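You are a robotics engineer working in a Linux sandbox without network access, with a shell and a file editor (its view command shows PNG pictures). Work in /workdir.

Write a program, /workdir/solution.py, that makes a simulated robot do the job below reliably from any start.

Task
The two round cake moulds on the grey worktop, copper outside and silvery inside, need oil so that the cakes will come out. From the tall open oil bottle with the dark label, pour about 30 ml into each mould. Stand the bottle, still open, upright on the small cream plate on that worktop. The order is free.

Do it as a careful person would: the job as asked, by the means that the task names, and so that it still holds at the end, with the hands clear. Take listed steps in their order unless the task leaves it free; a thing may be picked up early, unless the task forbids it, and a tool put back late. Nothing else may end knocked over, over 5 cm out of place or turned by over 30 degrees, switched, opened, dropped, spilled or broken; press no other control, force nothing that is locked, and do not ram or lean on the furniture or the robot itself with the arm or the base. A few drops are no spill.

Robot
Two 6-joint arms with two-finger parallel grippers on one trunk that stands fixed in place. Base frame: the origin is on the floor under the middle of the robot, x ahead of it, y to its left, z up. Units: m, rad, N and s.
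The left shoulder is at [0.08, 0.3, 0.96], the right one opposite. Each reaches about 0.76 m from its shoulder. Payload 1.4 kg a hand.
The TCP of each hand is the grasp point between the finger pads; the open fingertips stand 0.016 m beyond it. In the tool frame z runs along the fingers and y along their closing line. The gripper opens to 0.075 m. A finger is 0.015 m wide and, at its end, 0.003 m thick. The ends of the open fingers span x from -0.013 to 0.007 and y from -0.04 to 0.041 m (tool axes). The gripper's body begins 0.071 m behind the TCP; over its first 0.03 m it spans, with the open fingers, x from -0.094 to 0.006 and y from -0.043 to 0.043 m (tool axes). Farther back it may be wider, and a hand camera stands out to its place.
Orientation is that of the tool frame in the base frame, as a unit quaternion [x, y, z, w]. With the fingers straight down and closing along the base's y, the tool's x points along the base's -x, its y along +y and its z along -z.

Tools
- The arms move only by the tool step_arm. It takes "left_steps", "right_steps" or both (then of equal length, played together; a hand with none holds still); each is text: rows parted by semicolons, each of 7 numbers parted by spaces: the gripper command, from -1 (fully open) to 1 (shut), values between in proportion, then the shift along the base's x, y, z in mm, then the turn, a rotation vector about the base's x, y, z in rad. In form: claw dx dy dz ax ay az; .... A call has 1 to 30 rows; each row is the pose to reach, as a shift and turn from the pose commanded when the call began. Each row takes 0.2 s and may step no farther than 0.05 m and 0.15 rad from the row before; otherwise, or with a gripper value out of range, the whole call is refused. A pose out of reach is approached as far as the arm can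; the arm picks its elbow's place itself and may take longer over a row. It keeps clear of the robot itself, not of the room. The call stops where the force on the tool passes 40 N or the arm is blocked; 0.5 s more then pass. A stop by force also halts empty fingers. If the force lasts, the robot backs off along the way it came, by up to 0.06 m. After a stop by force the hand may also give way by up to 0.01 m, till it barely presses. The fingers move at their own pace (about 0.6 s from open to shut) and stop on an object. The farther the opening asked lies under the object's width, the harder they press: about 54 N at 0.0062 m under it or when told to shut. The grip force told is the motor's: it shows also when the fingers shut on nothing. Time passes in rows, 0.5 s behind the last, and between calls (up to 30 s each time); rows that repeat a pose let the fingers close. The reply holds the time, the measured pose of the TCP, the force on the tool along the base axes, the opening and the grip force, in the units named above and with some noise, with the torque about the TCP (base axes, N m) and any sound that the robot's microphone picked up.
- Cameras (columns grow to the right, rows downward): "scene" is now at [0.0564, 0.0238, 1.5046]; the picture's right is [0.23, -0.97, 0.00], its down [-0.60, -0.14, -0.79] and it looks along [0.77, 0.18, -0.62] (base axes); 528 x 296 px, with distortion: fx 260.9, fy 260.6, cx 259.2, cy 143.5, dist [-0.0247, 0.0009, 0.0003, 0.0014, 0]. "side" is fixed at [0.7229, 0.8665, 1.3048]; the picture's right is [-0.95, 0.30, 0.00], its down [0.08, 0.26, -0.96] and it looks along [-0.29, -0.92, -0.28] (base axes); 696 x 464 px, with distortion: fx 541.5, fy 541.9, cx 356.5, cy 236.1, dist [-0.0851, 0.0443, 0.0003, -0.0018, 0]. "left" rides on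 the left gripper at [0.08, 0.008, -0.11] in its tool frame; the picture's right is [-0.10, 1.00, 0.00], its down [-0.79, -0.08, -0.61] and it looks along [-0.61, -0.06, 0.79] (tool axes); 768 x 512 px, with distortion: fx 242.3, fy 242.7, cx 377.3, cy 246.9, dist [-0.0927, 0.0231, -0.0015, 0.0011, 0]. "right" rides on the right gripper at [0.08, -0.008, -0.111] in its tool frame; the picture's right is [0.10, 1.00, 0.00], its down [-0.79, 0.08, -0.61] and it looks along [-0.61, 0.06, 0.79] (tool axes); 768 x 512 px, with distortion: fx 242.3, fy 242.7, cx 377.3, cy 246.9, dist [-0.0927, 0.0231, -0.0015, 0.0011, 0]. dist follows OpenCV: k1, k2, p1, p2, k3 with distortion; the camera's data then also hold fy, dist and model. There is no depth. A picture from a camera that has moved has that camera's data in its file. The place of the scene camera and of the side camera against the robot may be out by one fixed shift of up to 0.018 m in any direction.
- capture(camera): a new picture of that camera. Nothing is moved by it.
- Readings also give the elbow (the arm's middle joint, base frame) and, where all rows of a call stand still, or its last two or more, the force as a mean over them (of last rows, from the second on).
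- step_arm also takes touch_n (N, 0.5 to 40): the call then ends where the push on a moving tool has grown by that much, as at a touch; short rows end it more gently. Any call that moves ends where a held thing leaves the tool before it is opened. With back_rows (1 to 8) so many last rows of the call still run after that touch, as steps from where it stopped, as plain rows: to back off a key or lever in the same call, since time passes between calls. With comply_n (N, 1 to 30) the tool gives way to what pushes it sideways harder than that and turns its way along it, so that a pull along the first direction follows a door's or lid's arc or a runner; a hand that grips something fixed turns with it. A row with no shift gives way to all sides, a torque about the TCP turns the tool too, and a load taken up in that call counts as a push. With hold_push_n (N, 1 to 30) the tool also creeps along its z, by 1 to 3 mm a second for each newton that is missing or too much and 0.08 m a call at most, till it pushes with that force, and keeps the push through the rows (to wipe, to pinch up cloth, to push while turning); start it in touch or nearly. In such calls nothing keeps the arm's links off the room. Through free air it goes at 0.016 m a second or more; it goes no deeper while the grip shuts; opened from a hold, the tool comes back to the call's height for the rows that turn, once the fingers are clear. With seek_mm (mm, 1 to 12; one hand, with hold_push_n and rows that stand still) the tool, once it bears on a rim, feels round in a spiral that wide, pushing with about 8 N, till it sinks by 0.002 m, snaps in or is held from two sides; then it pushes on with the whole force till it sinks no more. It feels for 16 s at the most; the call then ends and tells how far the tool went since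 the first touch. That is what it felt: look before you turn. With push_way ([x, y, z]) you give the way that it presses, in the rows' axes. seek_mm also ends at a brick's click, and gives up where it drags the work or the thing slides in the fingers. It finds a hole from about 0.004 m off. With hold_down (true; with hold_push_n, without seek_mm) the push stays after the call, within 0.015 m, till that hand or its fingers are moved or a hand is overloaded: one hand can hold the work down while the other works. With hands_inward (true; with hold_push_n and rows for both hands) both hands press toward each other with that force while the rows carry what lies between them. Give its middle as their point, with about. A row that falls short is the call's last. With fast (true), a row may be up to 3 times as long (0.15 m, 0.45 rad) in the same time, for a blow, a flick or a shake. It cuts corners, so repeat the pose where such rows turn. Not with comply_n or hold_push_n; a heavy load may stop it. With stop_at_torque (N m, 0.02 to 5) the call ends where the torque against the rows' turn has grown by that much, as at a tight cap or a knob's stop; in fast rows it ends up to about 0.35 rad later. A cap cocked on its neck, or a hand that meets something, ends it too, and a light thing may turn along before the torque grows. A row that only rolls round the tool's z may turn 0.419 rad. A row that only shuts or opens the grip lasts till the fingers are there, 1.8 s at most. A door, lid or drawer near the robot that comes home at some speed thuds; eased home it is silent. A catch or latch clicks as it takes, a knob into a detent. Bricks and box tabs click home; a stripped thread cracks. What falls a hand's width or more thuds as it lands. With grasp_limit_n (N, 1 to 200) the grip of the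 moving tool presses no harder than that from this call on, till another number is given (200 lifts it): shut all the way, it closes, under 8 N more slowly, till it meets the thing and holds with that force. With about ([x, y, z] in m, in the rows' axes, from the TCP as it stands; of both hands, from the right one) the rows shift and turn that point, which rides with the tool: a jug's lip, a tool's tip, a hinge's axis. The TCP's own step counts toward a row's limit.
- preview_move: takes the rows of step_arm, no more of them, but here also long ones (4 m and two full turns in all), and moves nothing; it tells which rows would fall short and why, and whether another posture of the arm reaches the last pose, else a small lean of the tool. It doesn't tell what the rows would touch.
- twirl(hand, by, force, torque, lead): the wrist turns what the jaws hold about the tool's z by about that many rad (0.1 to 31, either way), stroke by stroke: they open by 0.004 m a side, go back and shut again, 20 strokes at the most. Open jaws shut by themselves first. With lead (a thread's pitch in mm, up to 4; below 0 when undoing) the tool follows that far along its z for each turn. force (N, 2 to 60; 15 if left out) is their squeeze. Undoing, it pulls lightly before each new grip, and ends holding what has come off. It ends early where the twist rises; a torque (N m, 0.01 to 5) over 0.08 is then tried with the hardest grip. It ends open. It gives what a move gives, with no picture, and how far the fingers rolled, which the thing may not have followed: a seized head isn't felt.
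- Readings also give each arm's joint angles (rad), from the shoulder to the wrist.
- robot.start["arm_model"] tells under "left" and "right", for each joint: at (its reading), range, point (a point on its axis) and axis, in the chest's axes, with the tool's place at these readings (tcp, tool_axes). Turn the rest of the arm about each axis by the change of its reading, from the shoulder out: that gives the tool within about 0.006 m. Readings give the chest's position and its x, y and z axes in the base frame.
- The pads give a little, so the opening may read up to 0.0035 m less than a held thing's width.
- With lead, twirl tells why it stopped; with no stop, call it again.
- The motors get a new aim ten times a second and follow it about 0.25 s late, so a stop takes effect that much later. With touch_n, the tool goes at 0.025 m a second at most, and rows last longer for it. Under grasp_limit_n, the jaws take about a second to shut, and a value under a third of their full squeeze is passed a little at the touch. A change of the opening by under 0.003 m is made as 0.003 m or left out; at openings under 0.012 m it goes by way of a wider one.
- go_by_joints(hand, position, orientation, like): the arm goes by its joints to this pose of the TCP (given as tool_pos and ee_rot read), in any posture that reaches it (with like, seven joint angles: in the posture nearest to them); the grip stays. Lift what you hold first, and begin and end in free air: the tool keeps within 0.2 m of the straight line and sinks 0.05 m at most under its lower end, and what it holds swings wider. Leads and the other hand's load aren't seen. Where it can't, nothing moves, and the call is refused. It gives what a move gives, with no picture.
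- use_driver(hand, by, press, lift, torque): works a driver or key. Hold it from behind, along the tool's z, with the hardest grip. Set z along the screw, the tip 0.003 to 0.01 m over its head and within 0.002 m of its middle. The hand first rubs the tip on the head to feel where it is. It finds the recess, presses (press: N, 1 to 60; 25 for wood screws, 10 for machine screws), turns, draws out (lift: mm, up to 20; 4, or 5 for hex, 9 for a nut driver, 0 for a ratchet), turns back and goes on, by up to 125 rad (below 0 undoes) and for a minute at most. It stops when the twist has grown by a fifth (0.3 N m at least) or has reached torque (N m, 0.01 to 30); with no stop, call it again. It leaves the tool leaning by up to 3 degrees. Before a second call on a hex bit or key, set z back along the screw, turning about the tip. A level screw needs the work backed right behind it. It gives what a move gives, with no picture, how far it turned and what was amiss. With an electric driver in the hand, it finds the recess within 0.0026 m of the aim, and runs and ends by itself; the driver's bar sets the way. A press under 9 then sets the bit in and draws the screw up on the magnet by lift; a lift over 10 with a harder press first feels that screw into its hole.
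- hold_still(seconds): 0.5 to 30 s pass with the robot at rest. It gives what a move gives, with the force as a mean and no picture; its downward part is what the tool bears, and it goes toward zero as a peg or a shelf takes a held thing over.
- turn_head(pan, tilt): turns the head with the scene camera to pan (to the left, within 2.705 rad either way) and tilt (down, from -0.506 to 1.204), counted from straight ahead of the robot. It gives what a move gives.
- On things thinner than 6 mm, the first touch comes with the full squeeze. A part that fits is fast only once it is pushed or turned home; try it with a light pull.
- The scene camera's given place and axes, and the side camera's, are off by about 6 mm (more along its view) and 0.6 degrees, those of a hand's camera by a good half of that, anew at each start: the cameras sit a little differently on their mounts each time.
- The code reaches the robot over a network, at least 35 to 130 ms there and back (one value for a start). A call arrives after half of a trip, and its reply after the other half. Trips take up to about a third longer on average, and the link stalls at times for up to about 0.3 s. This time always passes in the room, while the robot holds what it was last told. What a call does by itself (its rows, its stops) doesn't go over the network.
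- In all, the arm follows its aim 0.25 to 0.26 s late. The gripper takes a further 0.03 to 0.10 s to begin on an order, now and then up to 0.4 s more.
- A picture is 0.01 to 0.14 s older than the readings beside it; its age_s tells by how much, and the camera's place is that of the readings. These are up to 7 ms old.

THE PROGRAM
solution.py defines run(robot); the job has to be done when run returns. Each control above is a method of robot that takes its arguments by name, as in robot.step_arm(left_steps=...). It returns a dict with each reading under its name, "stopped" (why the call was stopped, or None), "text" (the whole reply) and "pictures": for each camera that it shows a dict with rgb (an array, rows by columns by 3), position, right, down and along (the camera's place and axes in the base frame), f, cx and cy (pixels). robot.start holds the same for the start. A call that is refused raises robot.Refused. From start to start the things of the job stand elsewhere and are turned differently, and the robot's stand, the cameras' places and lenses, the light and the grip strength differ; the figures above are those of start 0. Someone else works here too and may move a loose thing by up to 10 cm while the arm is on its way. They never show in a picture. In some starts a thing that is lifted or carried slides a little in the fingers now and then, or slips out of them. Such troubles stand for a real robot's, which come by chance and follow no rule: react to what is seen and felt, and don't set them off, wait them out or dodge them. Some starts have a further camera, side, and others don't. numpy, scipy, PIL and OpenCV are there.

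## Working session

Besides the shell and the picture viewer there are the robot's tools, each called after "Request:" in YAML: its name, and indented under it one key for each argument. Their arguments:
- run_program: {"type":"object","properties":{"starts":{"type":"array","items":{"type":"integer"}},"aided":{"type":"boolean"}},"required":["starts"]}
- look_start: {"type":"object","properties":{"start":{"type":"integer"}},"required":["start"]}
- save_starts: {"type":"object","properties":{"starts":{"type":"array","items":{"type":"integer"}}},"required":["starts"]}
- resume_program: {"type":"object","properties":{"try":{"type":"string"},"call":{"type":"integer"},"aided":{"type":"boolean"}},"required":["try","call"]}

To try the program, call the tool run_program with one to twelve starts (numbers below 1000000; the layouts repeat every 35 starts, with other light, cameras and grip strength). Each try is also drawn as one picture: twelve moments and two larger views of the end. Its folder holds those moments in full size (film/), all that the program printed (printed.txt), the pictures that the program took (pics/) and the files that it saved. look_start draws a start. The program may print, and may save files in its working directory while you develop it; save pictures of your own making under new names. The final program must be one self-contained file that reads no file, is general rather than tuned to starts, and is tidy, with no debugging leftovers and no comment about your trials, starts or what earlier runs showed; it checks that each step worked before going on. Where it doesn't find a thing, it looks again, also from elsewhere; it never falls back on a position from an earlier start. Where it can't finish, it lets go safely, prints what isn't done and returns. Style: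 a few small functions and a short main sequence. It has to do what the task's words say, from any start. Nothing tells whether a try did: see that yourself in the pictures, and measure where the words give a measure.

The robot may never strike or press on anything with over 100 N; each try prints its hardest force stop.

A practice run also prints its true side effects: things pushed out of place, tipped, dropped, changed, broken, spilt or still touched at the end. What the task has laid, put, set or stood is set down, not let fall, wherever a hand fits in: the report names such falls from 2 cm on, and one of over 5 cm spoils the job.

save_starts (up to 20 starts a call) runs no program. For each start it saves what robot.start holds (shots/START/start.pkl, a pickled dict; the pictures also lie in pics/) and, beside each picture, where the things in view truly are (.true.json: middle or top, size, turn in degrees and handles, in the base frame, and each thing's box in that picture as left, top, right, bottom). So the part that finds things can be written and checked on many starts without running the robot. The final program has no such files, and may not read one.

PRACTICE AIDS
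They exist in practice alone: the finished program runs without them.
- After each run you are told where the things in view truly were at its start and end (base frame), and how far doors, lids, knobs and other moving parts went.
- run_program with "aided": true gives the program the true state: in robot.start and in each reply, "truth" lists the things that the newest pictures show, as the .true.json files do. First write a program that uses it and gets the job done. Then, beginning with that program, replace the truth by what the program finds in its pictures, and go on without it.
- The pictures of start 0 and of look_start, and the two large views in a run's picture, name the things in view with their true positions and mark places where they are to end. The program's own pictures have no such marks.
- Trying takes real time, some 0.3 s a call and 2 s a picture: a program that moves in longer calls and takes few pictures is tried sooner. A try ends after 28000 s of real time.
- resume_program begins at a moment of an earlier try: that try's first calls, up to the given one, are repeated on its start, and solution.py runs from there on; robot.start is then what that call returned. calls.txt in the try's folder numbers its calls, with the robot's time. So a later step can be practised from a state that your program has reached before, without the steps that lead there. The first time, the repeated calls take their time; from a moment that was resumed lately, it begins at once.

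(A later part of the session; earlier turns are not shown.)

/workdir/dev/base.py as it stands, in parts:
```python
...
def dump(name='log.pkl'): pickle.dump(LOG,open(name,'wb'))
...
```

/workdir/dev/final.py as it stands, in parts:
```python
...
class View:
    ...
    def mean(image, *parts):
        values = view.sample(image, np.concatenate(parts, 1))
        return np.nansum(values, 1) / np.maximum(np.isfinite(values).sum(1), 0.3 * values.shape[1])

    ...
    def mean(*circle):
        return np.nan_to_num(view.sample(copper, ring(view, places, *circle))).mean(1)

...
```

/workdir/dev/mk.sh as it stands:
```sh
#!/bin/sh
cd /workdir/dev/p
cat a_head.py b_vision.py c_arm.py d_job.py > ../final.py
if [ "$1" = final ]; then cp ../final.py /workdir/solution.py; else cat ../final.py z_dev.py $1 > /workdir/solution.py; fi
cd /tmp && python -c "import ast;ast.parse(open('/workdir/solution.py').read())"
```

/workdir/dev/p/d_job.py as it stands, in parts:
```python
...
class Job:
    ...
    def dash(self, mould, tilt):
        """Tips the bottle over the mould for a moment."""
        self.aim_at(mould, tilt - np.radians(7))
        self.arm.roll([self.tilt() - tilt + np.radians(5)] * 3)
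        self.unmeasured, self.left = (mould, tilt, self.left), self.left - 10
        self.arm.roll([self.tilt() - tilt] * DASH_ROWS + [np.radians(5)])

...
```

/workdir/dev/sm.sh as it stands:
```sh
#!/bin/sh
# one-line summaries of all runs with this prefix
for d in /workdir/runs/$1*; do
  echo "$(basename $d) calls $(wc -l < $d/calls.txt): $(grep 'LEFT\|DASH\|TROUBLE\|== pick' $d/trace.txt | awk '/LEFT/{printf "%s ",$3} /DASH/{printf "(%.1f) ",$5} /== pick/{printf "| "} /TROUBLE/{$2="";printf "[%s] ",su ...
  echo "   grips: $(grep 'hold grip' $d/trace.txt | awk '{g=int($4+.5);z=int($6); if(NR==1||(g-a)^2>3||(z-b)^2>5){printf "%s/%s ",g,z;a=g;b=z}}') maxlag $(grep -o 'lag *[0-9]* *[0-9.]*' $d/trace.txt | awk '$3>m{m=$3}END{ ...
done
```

Request:
run_program:
  starts: [5026,5027,5030,5031,5032,5033,5034,5035,5036,5037,5038,5039]

```text
start 5026: the program ran to its end; ended at 237 s after 131 calls; force stops 0; side effects: none; picture: runs/038_start5026/film.png
truly, at the start (base frame, m): oil bottle middle [0.685, -0.136, 1.059], turned -176.0 degrees; copper cake mould middle [0.69, 0.18, 0.931], turned -90.0 degrees; copper cake mould middle [0.67, 0.0, 0.931], turned -90.0 degrees; dessert plate middle [0.666, -0.316, 0.901], turned -34.0 degrees; lid middle [0.6, -0.12, 0.898], turned -90.0 degrees; hob four zone key middle [0.604, 0.54, 0.896], slid to -0.0 (shut 0.0, open 0.002); oven temperature dial middle [0.579, 0.55, 0.764], turned to 0.0 degrees (shut 0.0, open 260.0); hob three zone key middle [0.604, 0.58, 0.896], slid to -0.0 (shut 0.0, open 0.002); hob two zone key middle [0.604, 0.62, 0.896], slid to -0.0 (shut 0.0, open 0.002); utensil drawer middle [0.756, -0.211, 0.753], slid to 0.0 (shut 0.0, open 0.359); cutlery drawer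 middle [0.756, 0.192, 0.753], slid to 0.0 (shut 0.0, open 0.359); hob one zone key middle [0.604, 0.66, 0.896], slid to -0.0 (shut 0.0, open 0.002)
truly, at the end (base frame, m): oil bottle middle [0.664, -0.318, 1.064], turned 175.0 degrees; copper cake mould middle [0.69, 0.18, 0.931], turned -90.0 degrees; copper cake mould middle [0.67, 0.0, 0.931], turned -90.0 degrees; dessert plate middle [0.666, -0.316, 0.901], turned -34.0 degrees; hob four zone key middle [0.604, 0.54, 0.896], slid to -0.0 (shut 0.0, open 0.002); hob three zone key middle [0.604, 0.58, 0.896], slid to -0.0 (shut 0.0, open 0.002); hob two zone key middle [0.604, 0.62, 0.896], slid to -0.0 (shut 0.0, open 0.002); oven temperature dial middle [0.579, 0.55, 0.764], turned to 0.0 degrees (shut 0.0, open 260.0); hob one zone key middle [0.604, 0.66, 0.896], slid to -0.0 (shut 0.0, open 0.002); lid middle [0.6, -0.12, 0.898], turned -90.0 degrees
truly, parts that move: hob four zone key slides from 0 (shut) to 2 (open) mm: -0 at the start, -0 to -0 on the way, -0 at the end; oven temperature dial turns from 0 (shut) to 260 (open) degrees: 0 at the start, 0 to 0 on the way, 0 at the end; hob three zone key slides from 0 (shut) to 2 (open) mm: -0 at the start, -0 to -0 on the way, -0 at the end; hob two zone key slides from 0 (shut) to 2 (open) mm: -0 at the start, -0 to -0 on the way, -0 at the end; utensil drawer slides from 0 (shut) to 359 (open) mm: 0 at the start, 0 to 0 on the way, 0 at the end; cutlery drawer slides from 0 (shut) to 359 (open) mm: 0 at the start, 0 to 0 on the way, 0 at the end; hob one zone key slides from 0 (shut) to 2 (open) mm: -0 at the start, -0 to -0 on the way, -0 at the end; lamp button slides from 0 (shut) to 4 (open) mm: -0 at the start, -0 to -0 on the way, -0 at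 the end
Done. The moulds got 32.2 and 28.1 ml.

start 5027: the program ran to its end; ended at 226 s after 161 calls; force stops 0; side effects: none; picture: runs/038_start5027/film.png
truly, at the start (base frame, m): oil bottle middle [0.657, -0.092, 1.059], turned -82.0 degrees; copper cake mould middle [0.59, 0.23, 0.931], turned -90.0 degrees; copper cake mould middle [0.57, 0.05, 0.931], turned -90.0 degrees; dessert plate middle [0.585, -0.244, 0.901], turned -172.0 degrees; lid middle [0.5, -0.07, 0.898], turned -90.0 degrees; cutlery drawer middle [0.656, 0.242, 0.753], slid to 0.0 (shut 0.0, open 0.359); hob four zone key middle [0.504, 0.59, 0.896], slid to -0.0 (shut 0.0, open 0.002); utensil drawer middle [0.656, -0.161, 0.753], slid to 0.0 (shut 0.0, open 0.359); oven temperature dial middle [0.479, 0.6, 0.764], turned to 0.0 degrees (shut 0.0, open 260.0); lamp button middle [0.765, 0.225, 0.908], slid to -0.0 (shut 0.0, open 0.004); tea towel middle [0.696, -0.357, 1.126], its own corners [[0.659, -0.403, 0.891], [0.601, -0.403, 0.951], [0.693, -0.353, 1.495], [0.661, -0.291, 1.111]], 8% lying open; battery table lamp middle [0.809, 0.225, 1.036], turned -90.0 degrees
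truly, at the end (base frame, m): oil bottle middle [0.58, -0.241, 1.064], turned -90.0 degrees; copper cake mould middle [0.59, 0.23, 0.931], turned -90.0 degrees; copper cake mould middle [0.57, 0.05, 0.931], turned -90.0 degrees; dessert plate middle [0.585, -0.244, 0.901], turned -172.0 degrees; hob four zone key middle [0.504, 0.59, 0.896], slid to -0.0 (shut 0.0, open 0.002); oven temperature dial middle [0.479, 0.6, 0.764], turned to 0.0 degrees (shut 0.0, open 260.0); tea towel middle [0.696, -0.357, 1.126], its own corners [[0.659, -0.403, 0.891], [0.601, -0.403, 0.951], [0.693, -0.353, 1.495], [0.661, -0.291, 1.111]], 8% lying open; lid middle [0.5, -0.07, 0.898], turned -90.0 degrees
truly, parts that move: cutlery drawer slides from 0 (shut) to 359 (open) mm: 0 at the start, 0 to 0 on the way, 0 at the end; hob four zone key slides from 0 (shut) to 2 (open) mm: -0 at the start, -0 to -0 on the way, -0 at the end; utensil drawer slides from 0 (shut) to 359 (open) mm: 0 at the start, 0 to 0 on the way, 0 at the end; oven temperature dial turns from 0 (shut) to 260 (open) degrees: 0 at the start, 0 to 0 on the way, 0 at the end; lamp button slides from 0 (shut) to 4 (open) mm: -0 at the start, -0 to -0 on the way, -0 at the end
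Done. The moulds got 28.7 and 30.3 ml.

start 5030: the program ran to its end; ended at 311 s after 169 calls; force stops 0; side effects: none; picture: runs/038_start5030/film.png
truly, at the start (base frame, m): oil bottle middle [0.583, -0.208, 1.059], turned 178.0 degrees; copper cake mould middle [0.59, 0.13, 0.931], turned -90.0 degrees; copper cake mould middle [0.57, -0.05, 0.931], turned -90.0 degrees; dessert plate middle [0.545, -0.368, 0.901], turned 160.0 degrees; lid middle [0.5, -0.17, 0.898], turned -90.0 degrees; hob four zone key middle [0.504, 0.49, 0.896], slid to -0.0 (shut 0.0, open 0.002); oven temperature dial middle [0.479, 0.5, 0.764], turned to 0.0 degrees (shut 0.0, open 260.0); hob three zone key middle [0.504, 0.53, 0.896], slid to -0.0 (shut 0.0, open 0.002); hob two zone key middle [0.504, 0.57, 0.896], slid to -0.0 (shut 0.0, open 0.002); utensil drawer middle [0.656, -0.261, 0.753], slid to 0.0 (shut 0.0, open 0.359); hob one zone key middle [0.504, 0.61, 0.896], slid to -0.0 (shut 0.0, open 0.002); cutlery drawer middle [0.656, 0.142, 0.753], slid to 0.0 (shut 0.0, open 0.359); lamp button middle [0.765, 0.125, 0.908], slid to -0.0 (shut 0.0, open 0.004); kitchen roll middle [0.75, -0.115, 1.002], turned -90.0 degrees; tea towel middle [0.696, -0.457, 1.126], its own corners [[0.659, -0.503, 0.891], [0.601, -0.503, 0.951], [0.693, -0.453, 1.495], [0.661, -0.391, 1.111]], 8% lying open; bottle stopper middle [0.825, -0.2, 0.909], turned -90.0 degrees
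truly, at the end (base frame, m): oil bottle middle [0.539, -0.374, 1.064], turned 160.0 degrees; copper cake mould middle [0.59, 0.13, 0.931], turned -90.0 degrees; copper cake mould middle [0.57, -0.05, 0.931], turned -90.0 degrees; dessert plate middle [0.545, -0.368, 0.901], turned 160.0 degrees; hob four zone key middle [0.504, 0.49, 0.896], slid to -0.0 (shut 0.0, open 0.002); hob three zone key middle [0.504, 0.53, 0.896], slid to -0.0 (shut 0.0, open 0.002); hob two zone key middle [0.504, 0.57, 0.896], slid to -0.0 (shut 0.0, open 0.002); hob one zone key middle [0.504, 0.61, 0.896], slid to -0.0 (shut 0.0, open 0.002); oven temperature dial middle [0.479, 0.5, 0.764], turned to 0.0 degrees (shut 0.0, open 260.0); lid middle [0.5, -0.17, 0.898], turned -90.0 degrees; tea towel middle [0.696, -0.457, 1.126], its own corners [[0.659, -0.503, 0.891], [0.601, -0.503, 0.951], [0.693, -0.453, 1.495], [0.661, -0.391, 1.111]], 8% lying open
truly, parts that move: hob four zone key slides from 0 (shut) to 2 (open) mm: -0 at the start, -0 to -0 on the way, -0 at the end; oven temperature dial turns from 0 (shut) to 260 (open) degrees: 0 at the start, 0 to 0 on the way, 0 at the end; hob three zone key slides from 0 (shut) to 2 (open) mm: -0 at the start, -0 to -0 on the way, -0 at the end; hob two zone key slides from 0 (shut) to 2 (open) mm: -0 at the start, -0 to -0 on the way, -0 at the end; utensil drawer slides from 0 (shut) to 359 (open) mm: 0 at the start, 0 to 0 on the way, 0 at the end; hob one zone key slides from 0 (shut) to 2 (open) mm: -0 at the start, -0 to -0 on the way, -0 at the end; cutlery drawer slides from 0 (shut) to 359 (open) mm: 0 at the start, 0 to 0 on the way, 0 at the end; lamp button slides from 0 (shut) to 4 (open) mm: -0 at the start, -0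 to -0 on the way, -0 at the end
Trouble: the bottle has slid in the fingers.
Done. The moulds got 30.1 and 29.3 ml.

start 5031: the program ran to its end; ended at 208 s after 109 calls; force stops 0; side effects: none; picture: runs/038_start5031/film.png
truly, at the start (base frame, m): oil bottle middle [0.63, -0.04, 1.059], turned -90.0 degrees; copper cake mould middle [0.614, 0.287, 0.931], turned -2.0 degrees; copper cake mould middle [0.57, 0.1, 0.931], turned -90.0 degrees; dessert plate middle [0.555, -0.218, 0.901], turned 135.0 degrees; cutlery drawer middle [0.656, 0.292, 0.753], slid to 0.0 (shut 0.0, open 0.359); lid middle [0.5, -0.02, 0.898], turned -90.0 degrees; utensil drawer middle [0.656, -0.111, 0.753], slid to 0.0 (shut 0.0, open 0.359); lamp button middle [0.765, 0.275, 0.908], slid to -0.0 (shut 0.0, open 0.004); oven temperature dial middle [0.479, 0.65, 0.764], turned to 0.0 degrees (shut 0.0, open 260.0); tea towel middle [0.696, -0.307, 1.126], its own corners [[0.659, -0.353, 0.891], [0.601, -0.353, 0.951], [0.693, -0.303, 1.495], [0.661, -0.241, 1.111]], 8% lying open; battery table lamp middle [0.809, 0.275, 1.036], turned -90.0 degrees
truly, at the end (base frame, m): oil bottle middle [0.552, -0.217, 1.064], turned -98.0 degrees; copper cake mould middle [0.614, 0.287, 0.931], turned -1.0 degrees; copper cake mould middle [0.57, 0.1, 0.931], turned -90.0 degrees; dessert plate middle [0.555, -0.218, 0.901], turned 135.0 degrees; oven temperature dial middle [0.479, 0.65, 0.764], turned to 0.0 degrees (shut 0.0, open 260.0); tea towel middle [0.696, -0.307, 1.126], its own corners [[0.659, -0.353, 0.891], [0.601, -0.353, 0.951], [0.693, -0.303, 1.495], [0.661, -0.241, 1.111]], 8% lying open
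truly, parts that move: cutlery drawer slides from 0 (shut) to 359 (open) mm: 0 at the start, 0 to 0 on the way, 0 at the end; utensil drawer slides from 0 (shut) to 359 (open) mm: 0 at the start, 0 to 0 on the way, 0 at the end; lamp button slides from 0 (shut) to 4 (open) mm: -0 at the start, -0 to -0 on the way, -0 at the end; oven temperature dial turns from 0 (shut) to 260 (open) degrees: 0 at the start, 0 to 0 on the way, 0 at the end
Done. The moulds got 32.0 and 28.0 ml.

start 5032: the program ran to its end; ended at 219 s after 123 calls; force stops 0; side effects: none; picture: runs/038_start5032/film.png
truly, at the start (base frame, m): oil bottle middle [0.619, -0.086, 1.059], turned -16.0 degrees; copper cake mould middle [0.64, 0.23, 0.931], turned -90.0 degrees; copper cake mould middle [0.62, 0.05, 0.931], turned -90.0 degrees; dessert plate middle [0.597, -0.246, 0.901], turned -92.0 degrees; lid middle [0.55, -0.07, 0.898], turned -90.0 degrees; hob four zone key middle [0.554, 0.59, 0.896], slid to -0.0 (shut 0.0, open 0.002); cutlery drawer middle [0.706, 0.242, 0.753], slid to 0.0 (shut 0.0, open 0.359); oven temperature dial middle [0.529, 0.6, 0.764], turned to 0.0 degrees (shut 0.0, open 260.0); utensil drawer middle [0.706, -0.161, 0.753], slid to 0.0 (shut 0.0, open 0.359); hob three zone key middle [0.554, 0.63, 0.896], slid to -0.0 (shut 0.0, open 0.002); lamp button middle [0.815, 0.225, 0.908], slid to -0.0 (shut 0.0, open 0.004); tea towel middle [0.746, -0.357, 1.126], its own corners [[0.709, -0.403, 0.891], [0.651, -0.403, 0.951], [0.743, -0.353, 1.495], [0.711, -0.291, 1.111]], 8% lying open
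truly, at the end (base frame, m): oil bottle middle [0.594, -0.247, 1.064], turned -13.0 degrees; copper cake mould middle [0.64, 0.23, 0.931], turned -90.0 degrees; copper cake mould middle [0.62, 0.05, 0.931], turned -90.0 degrees; dessert plate middle [0.597, -0.246, 0.901], turned -92.0 degrees; hob four zone key middle [0.554, 0.59, 0.896], slid to -0.0 (shut 0.0, open 0.002); hob three zone key middle [0.554, 0.63, 0.896], slid to -0.0 (shut 0.0, open 0.002); oven temperature dial middle [0.529, 0.6, 0.764], turned to 0.0 degrees (shut 0.0, open 260.0); tea towel middle [0.746, -0.357, 1.126], its own corners [[0.709, -0.403, 0.891], [0.651, -0.403, 0.951], [0.743, -0.353, 1.495], [0.711, -0.291, 1.111]], 8% lying open; lid middle [0.55, -0.07, 0.898], turned -90.0 degrees
truly, parts that move: hob four zone key slides from 0 (shut) to 2 (open) mm: -0 at the start, -0 to -0 on the way, -0 at the end; cutlery drawer slides from 0 (shut) to 359 (open) mm: 0 at the start, 0 to 0 on the way, 0 at the end; oven temperature dial turns from 0 (shut) to 260 (open) degrees: 0 at the start, 0 to 0 on the way, 0 at the end; utensil drawer slides from 0 (shut) to 359 (open) mm: 0 at the start, 0 to 0 on the way, 0 at the end; hob three zone key slides from 0 (shut) to 2 (open) mm: -0 at the start, -0 to -0 on the way, -0 at the end; lamp button slides from 0 (shut) to 4 (open) mm: -0 at the start, -0 to -0 on the way, -0 at the end
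Done. The moulds got 28.8 and 29.3 ml.

start 5033: the program ran to its end; ended at 194 s after 108 calls; force stops 0; side effects: none; picture: runs/038_start5033/film.png
truly, at the start (base frame, m): oil bottle middle [0.646, -0.088, 1.059], turned 1.0 degrees; copper cake mould middle [0.59, 0.23, 0.931], turned -90.0 degrees; copper cake mould middle [0.608, 0.045, 0.931], turned -92.0 degrees; dessert plate middle [0.577, -0.27, 0.901], turned -47.0 degrees; lid middle [0.5, -0.07, 0.898], turned -90.0 degrees; cutlery drawer middle [0.656, 0.242, 0.753], slid to 0.0 (shut 0.0, open 0.359); hob four zone key middle [0.504, 0.59, 0.896], slid to -0.0 (shut 0.0, open 0.002); utensil drawer middle [0.656, -0.161, 0.753], slid to 0.0 (shut 0.0, open 0.359); oven temperature dial middle [0.479, 0.6, 0.764], turned to 0.0 degrees (shut 0.0, open 260.0); lamp button middle [0.765, 0.225, 0.908], slid to -0.0 (shut 0.0, open 0.004); tea towel middle [0.696, -0.357, 1.126], its own corners [[0.659, -0.403, 0.891], [0.601, -0.403, 0.951], [0.693, -0.353, 1.495], [0.661, -0.291, 1.111]], 8% lying open; battery table lamp middle [0.809, 0.225, 1.036], turned -90.0 degrees
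truly, at the end (base frame, m): oil bottle middle [0.572, -0.269, 1.064], turned -12.0 degrees; copper cake mould middle [0.59, 0.23, 0.931], turned -90.0 degrees; copper cake mould middle [0.608, 0.045, 0.931], turned -92.0 degrees; dessert plate middle [0.577, -0.27, 0.901], turned -47.0 degrees; hob four zone key middle [0.504, 0.59, 0.896], slid to -0.0 (shut 0.0, open 0.002); oven temperature dial middle [0.479, 0.6, 0.764], turned to 0.0 degrees (shut 0.0, open 260.0); tea towel middle [0.696, -0.357, 1.126], its own corners [[0.659, -0.403, 0.891], [0.601, -0.403, 0.951], [0.693, -0.353, 1.495], [0.661, -0.291, 1.111]], 8% lying open; lid middle [0.5, -0.07, 0.898], turned -90.0 degrees
truly, parts that move: cutlery drawer slides from 0 (shut) to 359 (open) mm: 0 at the start, 0 to 0 on the way, 0 at the end; hob four zone key slides from 0 (shut) to 2 (open) mm: -0 at the start, -0 to -0 on the way, -0 at the end; utensil drawer slides from 0 (shut) to 359 (open) mm: 0 at the start, 0 to 0 on the way, 0 at the end; oven temperature dial turns from 0 (shut) to 260 (open) degrees: 0 at the start, 0 to 0 on the way, 0 at the end; lamp button slides from 0 (shut) to 4 (open) mm: -0 at the start, -0 to -0 on the way, -0 at the end
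Done. The moulds got 28.9 and 30.4 ml.

start 5034: the program ran to its end; ended at 243 s after 138 calls; force stops 0; side effects: none; picture: runs/038_start5034/film.png
truly, at the start (base frame, m): oil bottle middle [0.71, -0.204, 1.059], turned 104.0 degrees; copper cake mould middle [0.59, 0.18, 0.931], turned -90.0 degrees; copper cake mould middle [0.57, 0.0, 0.931], turned -90.0 degrees; dessert plate middle [0.554, -0.325, 0.901], turned -8.0 degrees; lid middle [0.5, -0.12, 0.898], turned -90.0 degrees; hob four zone key middle [0.504, 0.54, 0.896], slid to -0.0 (shut 0.0, open 0.002); oven temperature dial middle [0.479, 0.55, 0.764], turned to 0.0 degrees (shut 0.0, open 260.0); hob three zone key middle [0.504, 0.58, 0.896], slid to -0.0 (shut 0.0, open 0.002); utensil drawer middle [0.656, -0.211, 0.753], slid to 0.0 (shut 0.0, open 0.359); cutlery drawer middle [0.656, 0.192, 0.753], slid to 0.0 (shut 0.0, open 0.359); hob two zone key middle [0.504, 0.62, 0.896], slid to -0.0 (shut 0.0, open 0.002); lamp button middle [0.765, 0.175, 0.908], slid to -0.0 (shut 0.0, open 0.004); tea towel middle [0.696, -0.407, 1.126], its own corners [[0.659, -0.453, 0.891], [0.601, -0.453, 0.951], [0.693, -0.403, 1.495], [0.661, -0.341, 1.111]], 8% lying open; kitchen roll middle [0.75, -0.065, 1.002], turned -90.0 degrees; battery table lamp middle [0.809, 0.175, 1.036], turned -90.0 degrees
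truly, at the end (base frame, m): oil bottle middle [0.549, -0.327, 1.064], turned 101.0 degrees; copper cake mould middle [0.59, 0.18, 0.931], turned -90.0 degrees; copper cake mould middle [0.57, 0.0, 0.931], turned -90.0 degrees; dessert plate middle [0.554, -0.325, 0.901], turned -8.0 degrees; hob four zone key middle [0.504, 0.54, 0.896], slid to -0.0 (shut 0.0, open 0.002); hob three zone key middle [0.504, 0.58, 0.896], slid to -0.0 (shut 0.0, open 0.002); hob two zone key middle [0.504, 0.62, 0.896], slid to -0.0 (shut 0.0, open 0.002); oven temperature dial middle [0.479, 0.55, 0.764], turned to 0.0 degrees (shut 0.0, open 260.0); tea towel middle [0.696, -0.407, 1.126], its own corners [[0.659, -0.453, 0.891], [0.601, -0.453, 0.951], [0.693, -0.403, 1.495], [0.661, -0.341, 1.111]], 8% lying open; lid middle [0.5, -0.12, 0.898], turned -90.0 degrees
truly, parts that move: hob four zone key slides from 0 (shut) to 2 (open) mm: -0 at the start, -0 to -0 on the way, -0 at the end; oven temperature dial turns from 0 (shut) to 260 (open) degrees: 0 at the start, 0 to 0 on the way, 0 at the end; hob three zone key slides from 0 (shut) to 2 (open) mm: -0 at the start, -0 to -0 on the way, -0 at the end; utensil drawer slides from 0 (shut) to 359 (open) mm: 0 at the start, 0 to 0 on the way, 0 at the end; cutlery drawer slides from 0 (shut) to 359 (open) mm: 0 at the start, 0 to 0 on the way, 0 at the end; hob two zone key slides from 0 (shut) to 2 (open) mm: -0 at the start, -0 to -0 on the way, -0 at the end; lamp button slides from 0 (shut) to 4 (open) mm: -0 at the start, -0 to -0 on the way, -0 at the end
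Done. The moulds got 30.0 and 31.4 ml.

start 5035: the program ran to its end; ended at 234 s after 133 calls; force stops 0; side effects: none; picture: runs/038_start5035/film.png
truly, at the start (base frame, m): oil bottle middle [0.63, -0.14, 1.059], turned -90.0 degrees; copper cake mould middle [0.59, 0.18, 0.931], turned -90.0 degrees; copper cake mould middle [0.57, 0.0, 0.931], turned -90.0 degrees; dessert plate middle [0.532, -0.326, 0.901], turned 18.0 degrees; lid middle [0.5, -0.12, 0.898], turned -90.0 degrees; hob four zone key middle [0.504, 0.54, 0.896], slid to -0.0 (shut 0.0, open 0.002); oven temperature dial middle [0.479, 0.55, 0.764], turned to 0.0 degrees (shut 0.0, open 260.0); hob three zone key middle [0.504, 0.58, 0.896], slid to -0.0 (shut 0.0, open 0.002); cutlery drawer middle [0.656, 0.192, 0.753], slid to 0.0 (shut 0.0, open 0.359); utensil drawer middle [0.656, -0.211, 0.753], slid to 0.0 (shut 0.0, open 0.359); lamp button middle [0.765, 0.175, 0.908], slid to -0.0 (shut 0.0, open 0.004); battery table lamp middle [0.809, 0.175, 1.036], turned -90.0 degrees
truly, at the end (base frame, m): oil bottle middle [0.534, -0.327, 1.064], turned -108.0 degrees; copper cake mould middle [0.59, 0.18, 0.931], turned -90.0 degrees; copper cake mould middle [0.57, 0.0, 0.931], turned -90.0 degrees; dessert plate middle [0.532, -0.326, 0.901], turned 18.0 degrees; hob four zone key middle [0.504, 0.54, 0.896], slid to -0.0 (shut 0.0, open 0.002); hob three zone key middle [0.504, 0.58, 0.896], slid to -0.0 (shut 0.0, open 0.002); oven temperature dial middle [0.479, 0.55, 0.764], turned to 0.0 degrees (shut 0.0, open 260.0); tea towel middle [0.696, -0.407, 1.126], its own corners [[0.659, -0.453, 0.891], [0.601, -0.453, 0.951], [0.693, -0.403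, 1.495], [0.661, -0.341, 1.111]], 8% lying open; lid middle [0.5, -0.12, 0.898], turned -90.0 degrees
truly, parts that move: hob four zone key slides from 0 (shut) to 2 (open) mm: -0 at the start, -0 to -0 on the way, -0 at the end; oven temperature dial turns from 0 (shut) to 260 (open) degrees: 0 at the start, 0 to 0 on the way, 0 at the end; hob three zone key slides from 0 (shut) to 2 (open) mm: -0 at the start, -0 to -0 on the way, -0 at the end; cutlery drawer slides from 0 (shut) to 359 (open) mm: 0 at the start, 0 to 0 on the way, 0 at the end; utensil drawer slides from 0 (shut) to 359 (open) mm: 0 at the start, 0 to 0 on the way, 0 at the end; lamp button slides from 0 (shut) to 4 (open) mm: -0 at the start, -0 to -0 on the way, -0 at the end
Done. The moulds got 28.7 and 35.5 ml.

start 5036: the program ran to its end; ended at 191 s after 107 calls; force stops 0; side effects: none; picture: runs/038_start5036/film.png
truly, at the start (base frame, m): oil bottle middle [0.63, -0.04, 1.059], turned -90.0 degrees; copper cake mould middle [0.59, 0.28, 0.931], turned -90.0 degrees; copper cake mould middle [0.535, 0.098, 0.931], turned -90.0 degrees; dessert plate middle [0.55, -0.218, 0.901], turned -66.0 degrees; cutlery drawer middle [0.656, 0.292, 0.753], slid to 0.0 (shut 0.0, open 0.359); lid middle [0.5, -0.02, 0.898], turned -90.0 degrees; utensil drawer middle [0.656, -0.111, 0.753], slid to 0.0 (shut 0.0, open 0.359); lamp button middle [0.765, 0.275, 0.908], slid to -0.0 (shut 0.0, open 0.004); oven temperature dial middle [0.479, 0.65, 0.764], turned to 0.0 degrees (shut 0.0, open 260.0); tea towel middle [0.696, -0.307, 1.126], its own corners [[0.659, -0.353, 0.891], [0.601, -0.353, 0.951], [0.693, -0.303, 1.495], [0.661, -0.241, 1.111]], 8%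 lying open; battery table lamp middle [0.809, 0.275, 1.036], turned -90.0 degrees
truly, at the end (base frame, m): oil bottle middle [0.546, -0.212, 1.064], turned -98.0 degrees; copper cake mould middle [0.59, 0.28, 0.931], turned -90.0 degrees; copper cake mould middle [0.535, 0.098, 0.931], turned -90.0 degrees; dessert plate middle [0.55, -0.218, 0.901], turned -66.0 degrees; oven temperature dial middle [0.479, 0.65, 0.764], turned to 0.0 degrees (shut 0.0, open 260.0); tea towel middle [0.696, -0.307, 1.126], its own corners [[0.659, -0.353, 0.891], [0.601, -0.353, 0.951], [0.693, -0.303, 1.495], [0.661, -0.241, 1.111]], 8% lying open
truly, parts that move: cutlery drawer slides from 0 (shut) to 359 (open) mm: 0 at the start, 0 to 0 on the way, 0 at the end; utensil drawer slides from 0 (shut) to 359 (open) mm: 0 at the start, 0 to 0 on the way, 0 at the end; lamp button slides from 0 (shut) to 4 (open) mm: -0 at the start, -0 to -0 on the way, -0 at the end; oven temperature dial turns from 0 (shut) to 260 (open) degrees: 0 at the start, 0 to 0 on the way, 0 at the end
Done. The moulds got 30.6 and 30.4 ml.

start 5037: the program ran to its end; ended at 250 s after 123 calls; force stops 0; side effects: none; picture: runs/038_start5037/film.png
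truly, at the start (base frame, m): oil bottle middle [0.703, 0.009, 1.059], turned -43.0 degrees; copper cake mould middle [0.64, 0.33, 0.931], turned -90.0 degrees; copper cake mould middle [0.62, 0.15, 0.931], turned -90.0 degrees; dessert plate middle [0.588, -0.173, 0.901], turned 149.0 degrees; lid middle [0.55, 0.03, 0.898], turned -90.0 degrees; cutlery drawer middle [0.706, 0.342, 0.753], slid to 0.0 (shut 0.0, open 0.359); utensil drawer middle [0.706, -0.061, 0.753], slid to 0.0 (shut 0.0, open 0.359); lamp button middle [0.815, 0.325, 0.908], slid to -0.0 (shut 0.0, open 0.004); tea towel middle [0.746, -0.257, 1.126], its own corners [[0.709, -0.303, 0.891], [0.651, -0.303, 0.951], [0.743, -0.253, 1.495], [0.711, -0.191, 1.111]], 8% lying open; oven temperature dial middle [0.529, 0.7, 0.764], turned to 0.0 degrees (shut 0.0, open 260.0)
truly, at the end (base frame, m): oil bottle middle [0.585, -0.17, 1.064], turned -40.0 degrees; copper cake mould middle [0.64, 0.33, 0.931], turned -90.0 degrees; copper cake mould middle [0.62, 0.15, 0.931], turned -90.0 degrees; dessert plate middle [0.588, -0.173, 0.901], turned 149.0 degrees; oven temperature dial middle [0.529, 0.7, 0.764], turned to 0.0 degrees (shut 0.0, open 260.0); tea towel middle [0.746, -0.257, 1.126], its own corners [[0.709, -0.303, 0.891], [0.651, -0.303, 0.951], [0.743, -0.253, 1.495], [0.711, -0.191, 1.111]], 8% lying open
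truly, parts that move: cutlery drawer slides from 0 (shut) to 359 (open) mm: 0 at the start, 0 to 0 on the way, 0 at the end; utensil drawer slides from 0 (shut) to 359 (open) mm: 0 at the start, 0 to 0 on the way, 0 at the end; lamp button slides from 0 (shut) to 4 (open) mm: -0 at the start, -0 to -0 on the way, -0 at the end; oven temperature dial turns from 0 (shut) to 260 (open) degrees: 0 at the start, 0 to 0 on the way, 0 at the end
Done. The moulds got 28.1 and 28.0 ml.

start 5038: the program ran to its end; ended at 248 s after 140 calls; force stops 0; side effects: none; picture: runs/038_start5038/film.png
truly, at the start (base frame, m): oil bottle middle [0.663, -0.136, 1.059], turned 96.0 degrees; copper cake mould middle [0.59, 0.18, 0.931], turned -90.0 degrees; copper cake mould middle [0.57, 0.0, 0.931], turned -90.0 degrees; dessert plate middle [0.571, -0.306, 0.901], turned -154.0 degrees; lid middle [0.5, -0.12, 0.898], turned -90.0 degrees; hob four zone key middle [0.504, 0.54, 0.896], slid to -0.0 (shut 0.0, open 0.002); oven temperature dial middle [0.479, 0.55, 0.764], turned to 0.0 degrees (shut 0.0, open 260.0); hob three zone key middle [0.504, 0.58, 0.896], slid to -0.0 (shut 0.0, open 0.002); utensil drawer middle [0.656, -0.211, 0.753], slid to 0.0 (shut 0.0, open 0.359); cutlery drawer middle [0.656, 0.192, 0.753], slid to 0.0 (shut 0.0, open 0.359); lamp button middle [0.765, 0.175, 0.908], slid to -0.0 (shut 0.0, open 0.004); tea towel middle [0.696, -0.407, 1.126], its own corners [[0.659, -0.453, 0.891], [0.601, -0.453, 0.951], [0.693, -0.403, 1.495], [0.661, -0.341, 1.111]], 8% lying open; kitchen roll middle [0.75, -0.065, 1.002], turned -90.0 degrees; battery table lamp middle [0.809, 0.175, 1.036], turned -90.0 degrees
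truly, at the end (base frame, m): oil bottle middle [0.568, -0.312, 1.064], turned 87.0 degrees; copper cake mould middle [0.59, 0.18, 0.931], turned -90.0 degrees; copper cake mould middle [0.57, 0.0, 0.931], turned -90.0 degrees; dessert plate middle [0.571, -0.306, 0.901], turned -154.0 degrees; hob four zone key middle [0.504, 0.54, 0.896], slid to -0.0 (shut 0.0, open 0.002); hob three zone key middle [0.504, 0.58, 0.896], slid to -0.0 (shut 0.0, open 0.002); oven temperature dial middle [0.479, 0.55, 0.764], turned to 0.0 degrees (shut 0.0, open 260.0); tea towel middle [0.696, -0.407, 1.126], its own corners [[0.659, -0.453, 0.891], [0.601, -0.453, 0.951], [0.693, -0.403, 1.495], [0.661, -0.341, 1.111]], 8% lying open; lid middle [0.5, -0.12, 0.898], turned -90.0 degrees
truly, parts that move: hob four zone key slides from 0 (shut) to 2 (open) mm: -0 at the start, -0 to -0 on the way, -0 at the end; oven temperature dial turns from 0 (shut) to 260 (open) degrees: 0 at the start, 0 to 0 on the way, 0 at the end; hob three zone key slides from 0 (shut) to 2 (open) mm: -0 at the start, -0 to -0 on the way, -0 at the end; utensil drawer slides from 0 (shut) to 359 (open) mm: 0 at the start, 0 to 0 on the way, 0 at the end; cutlery drawer slides from 0 (shut) to 359 (open) mm: 0 at the start, 0 to 0 on the way, 0 at the end; lamp button slides from 0 (shut) to 4 (open) mm: -0 at the start, -0 to -0 on the way, -0 at the end
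Done. The moulds got 30.3 and 28.5 ml.

start 5039: the program ran to its end; ended at 197 s after 111 calls; force stops 0; side effects: none; picture: runs/038_start5039/film.png
truly, at the start (base frame, m): oil bottle middle [0.673, -0.146, 1.059], turned -90.0 degrees; copper cake mould middle [0.59, 0.18, 0.931], turned -90.0 degrees; copper cake mould middle [0.57, 0.0, 0.931], turned -90.0 degrees; dessert plate middle [0.521, -0.257, 0.901], turned -98.0 degrees; hob four zone key middle [0.504, 0.54, 0.896], slid to -0.0 (shut 0.0, open 0.002); lid middle [0.5, -0.12, 0.898], turned -90.0 degrees; oven temperature dial middle [0.479, 0.55, 0.764], turned to 0.0 degrees (shut 0.0, open 260.0); hob three zone key middle [0.504, 0.58, 0.896], slid to -0.0 (shut 0.0, open 0.002); cutlery drawer middle [0.656, 0.192, 0.753], slid to 0.0 (shut 0.0, open 0.359); hob two zone key middle [0.504, 0.62, 0.896], slid to -0.0 (shut 0.0, open 0.002); utensil drawer middle [0.656, -0.211, 0.753], slid to 0.0 (shut 0.0, open 0.359); battery table lamp middle [0.809, 0.175, 1.036], turned -90.0 degrees
truly, at the end (base frame, m): oil bottle middle [0.517, -0.258, 1.064], turned -96.0 degrees; copper cake mould middle [0.59, 0.18, 0.931], turned -90.0 degrees; copper cake mould middle [0.57, 0.0, 0.931], turned -90.0 degrees; dessert plate middle [0.521, -0.257, 0.901], turned -98.0 degrees; hob four zone key middle [0.504, 0.54, 0.896], slid to -0.0 (shut 0.0, open 0.002); hob three zone key middle [0.504, 0.58, 0.896], slid to -0.0 (shut 0.0, open 0.002); hob two zone key middle [0.504, 0.62, 0.896], slid to -0.0 (shut 0.0, open 0.002); oven temperature dial middle [0.479, 0.55, 0.764], turned to 0.0 degrees (shut 0.0, open 260.0); tea towel middle [0.696, -0.407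, 1.126], its own corners [[0.659, -0.453, 0.891], [0.601, -0.453, 0.951], [0.693, -0.403, 1.495], [0.661, -0.341, 1.111]], 8% lying open; lid middle [0.5, -0.12, 0.898], turned -90.0 degrees
truly, parts that move: hob four zone key slides from 0 (shut) to 2 (open) mm: -0 at the start, -0 to -0 on the way, -0 at the end; oven temperature dial turns from 0 (shut) to 260 (open) degrees: 0 at the start, 0 to 0 on the way, 0 at the end; hob three zone key slides from 0 (shut) to 2 (open) mm: -0 at the start, -0 to -0 on the way, -0 at the end; cutlery drawer slides from 0 (shut) to 359 (open) mm: 0 at the start, 0 to 0 on the way, 0 at the end; hob two zone key slides from 0 (shut) to 2 (open) mm: -0 at the start, -0 to -0 on the way, -0 at the end; utensil drawer slides from 0 (shut) to 359 (open) mm: 0 at the start, 0 to 0 on the way, 0 at the end; lamp button slides from 0 (shut) to 4 (open) mm: -0 at the start, -0 to -0 on the way, -0 at the end
Done. The moulds got 28.4 and 31.4 ml.
```

View /workdir/runs/038_start5035/film.png

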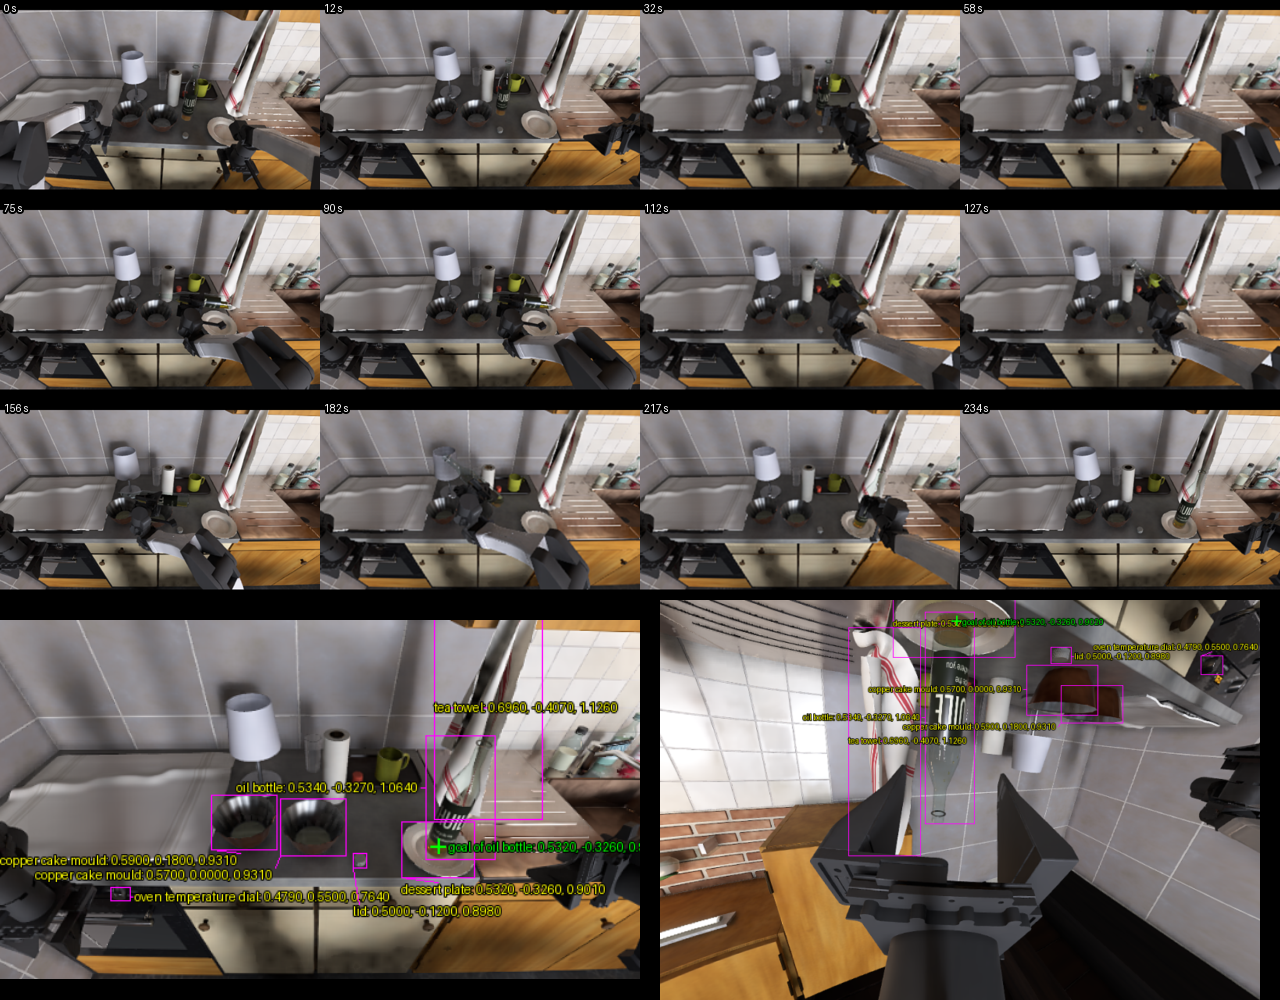

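```bash
cd /workdir; cat > dev/t43.py <<'E'
import glob,re,numpy as np
rows=[]
for f in sorted(glob.glob('/workdir/runs/0[23]*/trace.txt')):
    left=None;pend=None;prev=None
    for l in open(f):
        w=l.split()
        if 'LEFT' in l:
            v=float(w[2])
            if pend and left is not None:
                aim,late=pend; x=aim-late-100.1+0.06*left
                rows.append((f.split('/')[-2],left,aim,late,(max(x,0)/1.07)**2,left-v))
            left=v;pend=None
        elif 'DASH' in l: pend=(float(w[4]),float(w[6]))
        elif 'TROUBLE' in l: pend=None
import pickle; pickle.dump(rows,open('/tmp/dash.pkl','wb'))
R=[r for r in rows if r[0][:3] in('026','036','037','020') or r[0][:3]>'030']
a=np.array([r[4:] for r in R])
print(len(a))
for lo,hi in((0,2),(2,3),(3,4),(4,6),(6,9),(9,11.5),(11.5,13)):
    s=a[(a[:,0]>=lo)&(a[:,0]<hi)]
    print(lo,hi,len(s),'mean %.1f sd %.1f'%(s[:,1].mean(),s[:,1].std()),np.round(np.sort(s[:,1])[-6:],1),np.round(np.sort(s[:,1])[:4],1))
for r in R:
    if r[5]-r[4]>3.5 and r[4]<9: print(r[0],np.round(r[1:],1))
E
python dev/t43.py; grep -n "" runs/038_start5035/calls.txt | tail -50 | cut -c1-110
```

```text
342
0 2 21 mean 1.9 sd 1.8 [2.6 4.1 4.4 4.7 5.1 5.7] [-0.7 -0.3  0.   0.2]
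2 3 37 mean 2.2 sd 1.6 [4.1 4.4 4.9 5.  5.  6.2] [-1.6 -0.8 -0.4  0.1]
3 4 33 mean 3.9 sd 2.2 [6.6 6.8 7.  7.1 7.4 8. ] [0.1 0.2 0.8 1.1]
4 6 33 mean 5.0 sd 1.8 [ 6.5  6.8  7.   7.5  9.1 10.2] [1.8 2.2 3.2 3.3]
6 9 24 mean 7.1 sd 2.4 [ 8.   9.4 10.1 10.9 11.5 13.4] [3.2 3.8 4.7 4.8]
9 11.5 41 mean 10.4 sd 2.8 [14.2 14.2 14.6 14.8 14.9 14.9] [4.8 5.4 5.6 6.2]
11.5 13 139 mean 12.4 sd 3.0 [18.2 18.7 18.7 18.8 18.8 22.1] [5.  5.2 5.2 6.3]
026_start2007 [70.4 98.5  0.6  3.4  7.1]
026_start2017 [80.7 97.6  0.   4.8  9.1]
026_start2020 [105.   96.    0.2   3.3   6.8]
035_start11 [100.3  97.3   1.3   3.1   7.4]
035_start2010 [117.3  95.8   0.9   3.    6.6]
035_start32 [103.   97.2   0.4   7.1  13.4]
036_start3010 [81.9 98.   0.3  5.9 10.2]
036_start3011 [68.7 97.6  0.2  1.9  5.7]
036_start3020 [106.7  95.7   0.    3.4   8. ]
036_start3034 [87.1 98.   0.1  7.7 11.5]
84:84 154.0 s step_arm
85:85 154.1 s capture
86:86 155.7 s step_arm
87:87 155.8 s capture
88:88 157.1 s step_arm
89:89 159.3 s step_arm
90:90 162.6 s step_arm
91:91 162.6 s capture
92:92 165.3 s step_arm
93:93 165.4 s capture
94:94 168.2 s step_arm
95:95 168.2 s capture
96:96 171.0 s step_arm
97:97 171.1 s capture
98:98 172.7 s step_arm
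99:99 172.8 s capture
100:100 174.2 s step_arm
101:101 176.3 s step_arm
102:102 179.8 s step_arm
103:103 179.8 s capture
104:104 182.4 s step_arm
105:105 182.5 s capture
106:106 185.9 s step_arm
107:107 185.9 s capture
108:108 187.6 s step_arm
109:109 187.7 s capture
110:110 189.0 s step_arm
111:111 191.2 s step_arm
112:112 194.6 s step_arm
113:113 194.7 s capture
114:114 197.2 s step_arm
115:115 197.3 s capture
116:116 200.1 s step_arm
117:117 200.2 s capture
118:118 204.7 s step_arm
119:119 204.7 s capture
120:120 207.8 s step_arm
121:121 207.9 s capture
122:122 209.6 s step_arm
123:123 211.1 s step_arm
124:124 212.7 s step_arm
125:125 214.3 s step_arm
126:126 216.7 s step_arm
127:127 216.8 s capture
128:128 219.9 s step_arm
129:129 223.5 s step_arm
130:130 224.9 s step_arm
131:131 225.0 s capture
132:132 234.0 s step_arm
133:133 234.0 s capture
```

```bash
cd /workdir && cp solution.py dev/final_038.py && sh dev/mk.sh
```

```text
(no output)
```

Request:
run_program:
  starts: [5035]

```text
start 5035: the program ran to its end; ended at 195 s after 111 calls; force stops 0; side effects: none; picture: runs/039_start5035/film.png
truly, at the start (base frame, m): oil bottle middle [0.63, -0.14, 1.059], turned -90.0 degrees; copper cake mould middle [0.59, 0.18, 0.931], turned -90.0 degrees; copper cake mould middle [0.57, 0.0, 0.931], turned -90.0 degrees; dessert plate middle [0.532, -0.326, 0.901], turned 18.0 degrees; lid middle [0.5, -0.12, 0.898], turned -90.0 degrees; hob four zone key middle [0.504, 0.54, 0.896], slid to -0.0 (shut 0.0, open 0.002); oven temperature dial middle [0.479, 0.55, 0.764], turned to 0.0 degrees (shut 0.0, open 260.0); hob three zone key middle [0.504, 0.58, 0.896], slid to -0.0 (shut 0.0, open 0.002); cutlery drawer middle [0.656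, 0.192, 0.753], slid to 0.0 (shut 0.0, open 0.359); utensil drawer middle [0.656, -0.211, 0.753], slid to 0.0 (shut 0.0, open 0.359); lamp button middle [0.765, 0.175, 0.908], slid to -0.0 (shut 0.0, open 0.004); battery table lamp middle [0.809, 0.175, 1.036], turned -90.0 degrees
truly, at the end (base frame, m): oil bottle middle [0.536, -0.33, 1.064], turned -107.0 degrees; copper cake mould middle [0.59, 0.18, 0.931], turned -90.0 degrees; copper cake mould middle [0.57, 0.0, 0.931], turned -90.0 degrees; dessert plate middle [0.532, -0.326, 0.901], turned 18.0 degrees; hob four zone key middle [0.504, 0.54, 0.896], slid to -0.0 (shut 0.0, open 0.002); hob three zone key middle [0.504, 0.58, 0.896], slid to -0.0 (shut 0.0, open 0.002); oven temperature dial middle [0.479, 0.55, 0.764], turned to 0.0 degrees (shut 0.0, open 260.0); tea towel middle [0.696, -0.407, 1.126], its own corners [[0.659, -0.453, 0.891], [0.601, -0.453, 0.951], [0.693, -0.403, 1.495], [0.661, -0.341, 1.111]], 8% lying open; lid middle [0.5, -0.12, 0.898], turned -90.0 degrees
truly, parts that move: hob four zone key slides from 0 (shut) to 2 (open) mm: -0 at the start, -0 to -0 on the way, -0 at the end; oven temperature dial turns from 0 (shut) to 260 (open) degrees: 0 at the start, 0 to 0 on the way, 0 at the end; hob three zone key slides from 0 (shut) to 2 (open) mm: -0 at the start, -0 to -0 on the way, -0 at the end; cutlery drawer slides from 0 (shut) to 359 (open) mm: 0 at the start, 0 to 0 on the way, 0 at the end; utensil drawer slides from 0 (shut) to 359 (open) mm: 0 at the start, 0 to 0 on the way, 0 at the end; lamp button slides from 0 (shut) to 4 (open) mm: -0 at the start, -0 to -0 on the way, -0 at the end
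Done. The moulds got 29.6 and 30.3 ml.
```

```bash
cd /workdir && sh dev/mk.sh final; sh dev/sm.sh 039; grep -B9 "DASH" runs/039_start5035/trace.txt | grep "hold grip\|DASH\|look" | cut -c1-120 | tail -24
```

```text
039_start5035 calls 111: | 124.2 (96.4) 108.9 (96.7) 105.6 (97.0) 97.8 (96.2) 94.6 95.5 (98.3) 85.6 (99.0) 65.3 
   grips: 120/0 122/-3 131/-6 132/-10 136/-10 138/-10  maxlag 8.4
  64.2    hold grip 118.6 z -2.0 y -0.1 pitch 8.7 roll -0.5
  67.4 c31 look pic 12 bias [ 1.2  1.  -1.8] 
  67.4    hold grip 121.6 z -3.3 y -0.3 pitch 8.9 roll -0.2
  72.8 c35 DASH aim 96.36 late 0.00 lag 30  7.0
  78.6    hold grip 121.7 z -4.4 y -0.0 pitch 9.6 roll -0.4
  82.0 c41 look pic 16 bias [ 1.2  1.  -2.1] 
  82.0    hold grip 121.1 z -4.3 y -0.3 pitch 9.6 roll -0.4
  87.3 c45 DASH aim 96.68 late -0.19 lag 28  6.7
  93.4    hold grip 130.5 z -6.2 y -0.2 pitch 8.5 roll -0.4
  96.7 c51 look pic 20 bias [ 1.1  1.  -1.8] 
  96.7    hold grip 130.3 z -5.9 y -0.4 pitch 8.2 roll -0.0
 102.0 c55 DASH aim 97.03 late 0.35 lag 29  6.1
 108.2    hold grip 132.0 z -10.4 y -0.1 pitch 8.2 roll -0.2
 111.4 c61 look pic 24 bias [ 1.1  1.  -1.9] 
 111.4    hold grip 131.7 z -9.7 y -0.5 pitch 8.2 roll 0.0
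 116.8 c65 DASH aim 96.19 late 0.32 lag 28  6.0
 129.2    hold grip 136.0 z -10.5 y 0.0 pitch 7.5 roll -0.3
 132.5 c75 look pic 30 bias [ 1.3  0.8 -2.3] 
 132.5    hold grip 137.3 z -10.8 y -0.3 pitch 7.2 roll -0.2
 137.8 c79 DASH aim 98.29 late 0.21 lag 26  4.9
 143.8    hold grip 138.2 z -10.1 y 0.3 pitch 6.7 roll -0.3
 147.2 c85 look pic 34 bias [ 0.8  0.9 -2.4] 
 147.2    hold grip 138.6 z -8.7 y 0.1 pitch 5.8 roll -0.3
 152.5 c89 DASH aim 99.02 late 0.35 lag 26  5.1
```

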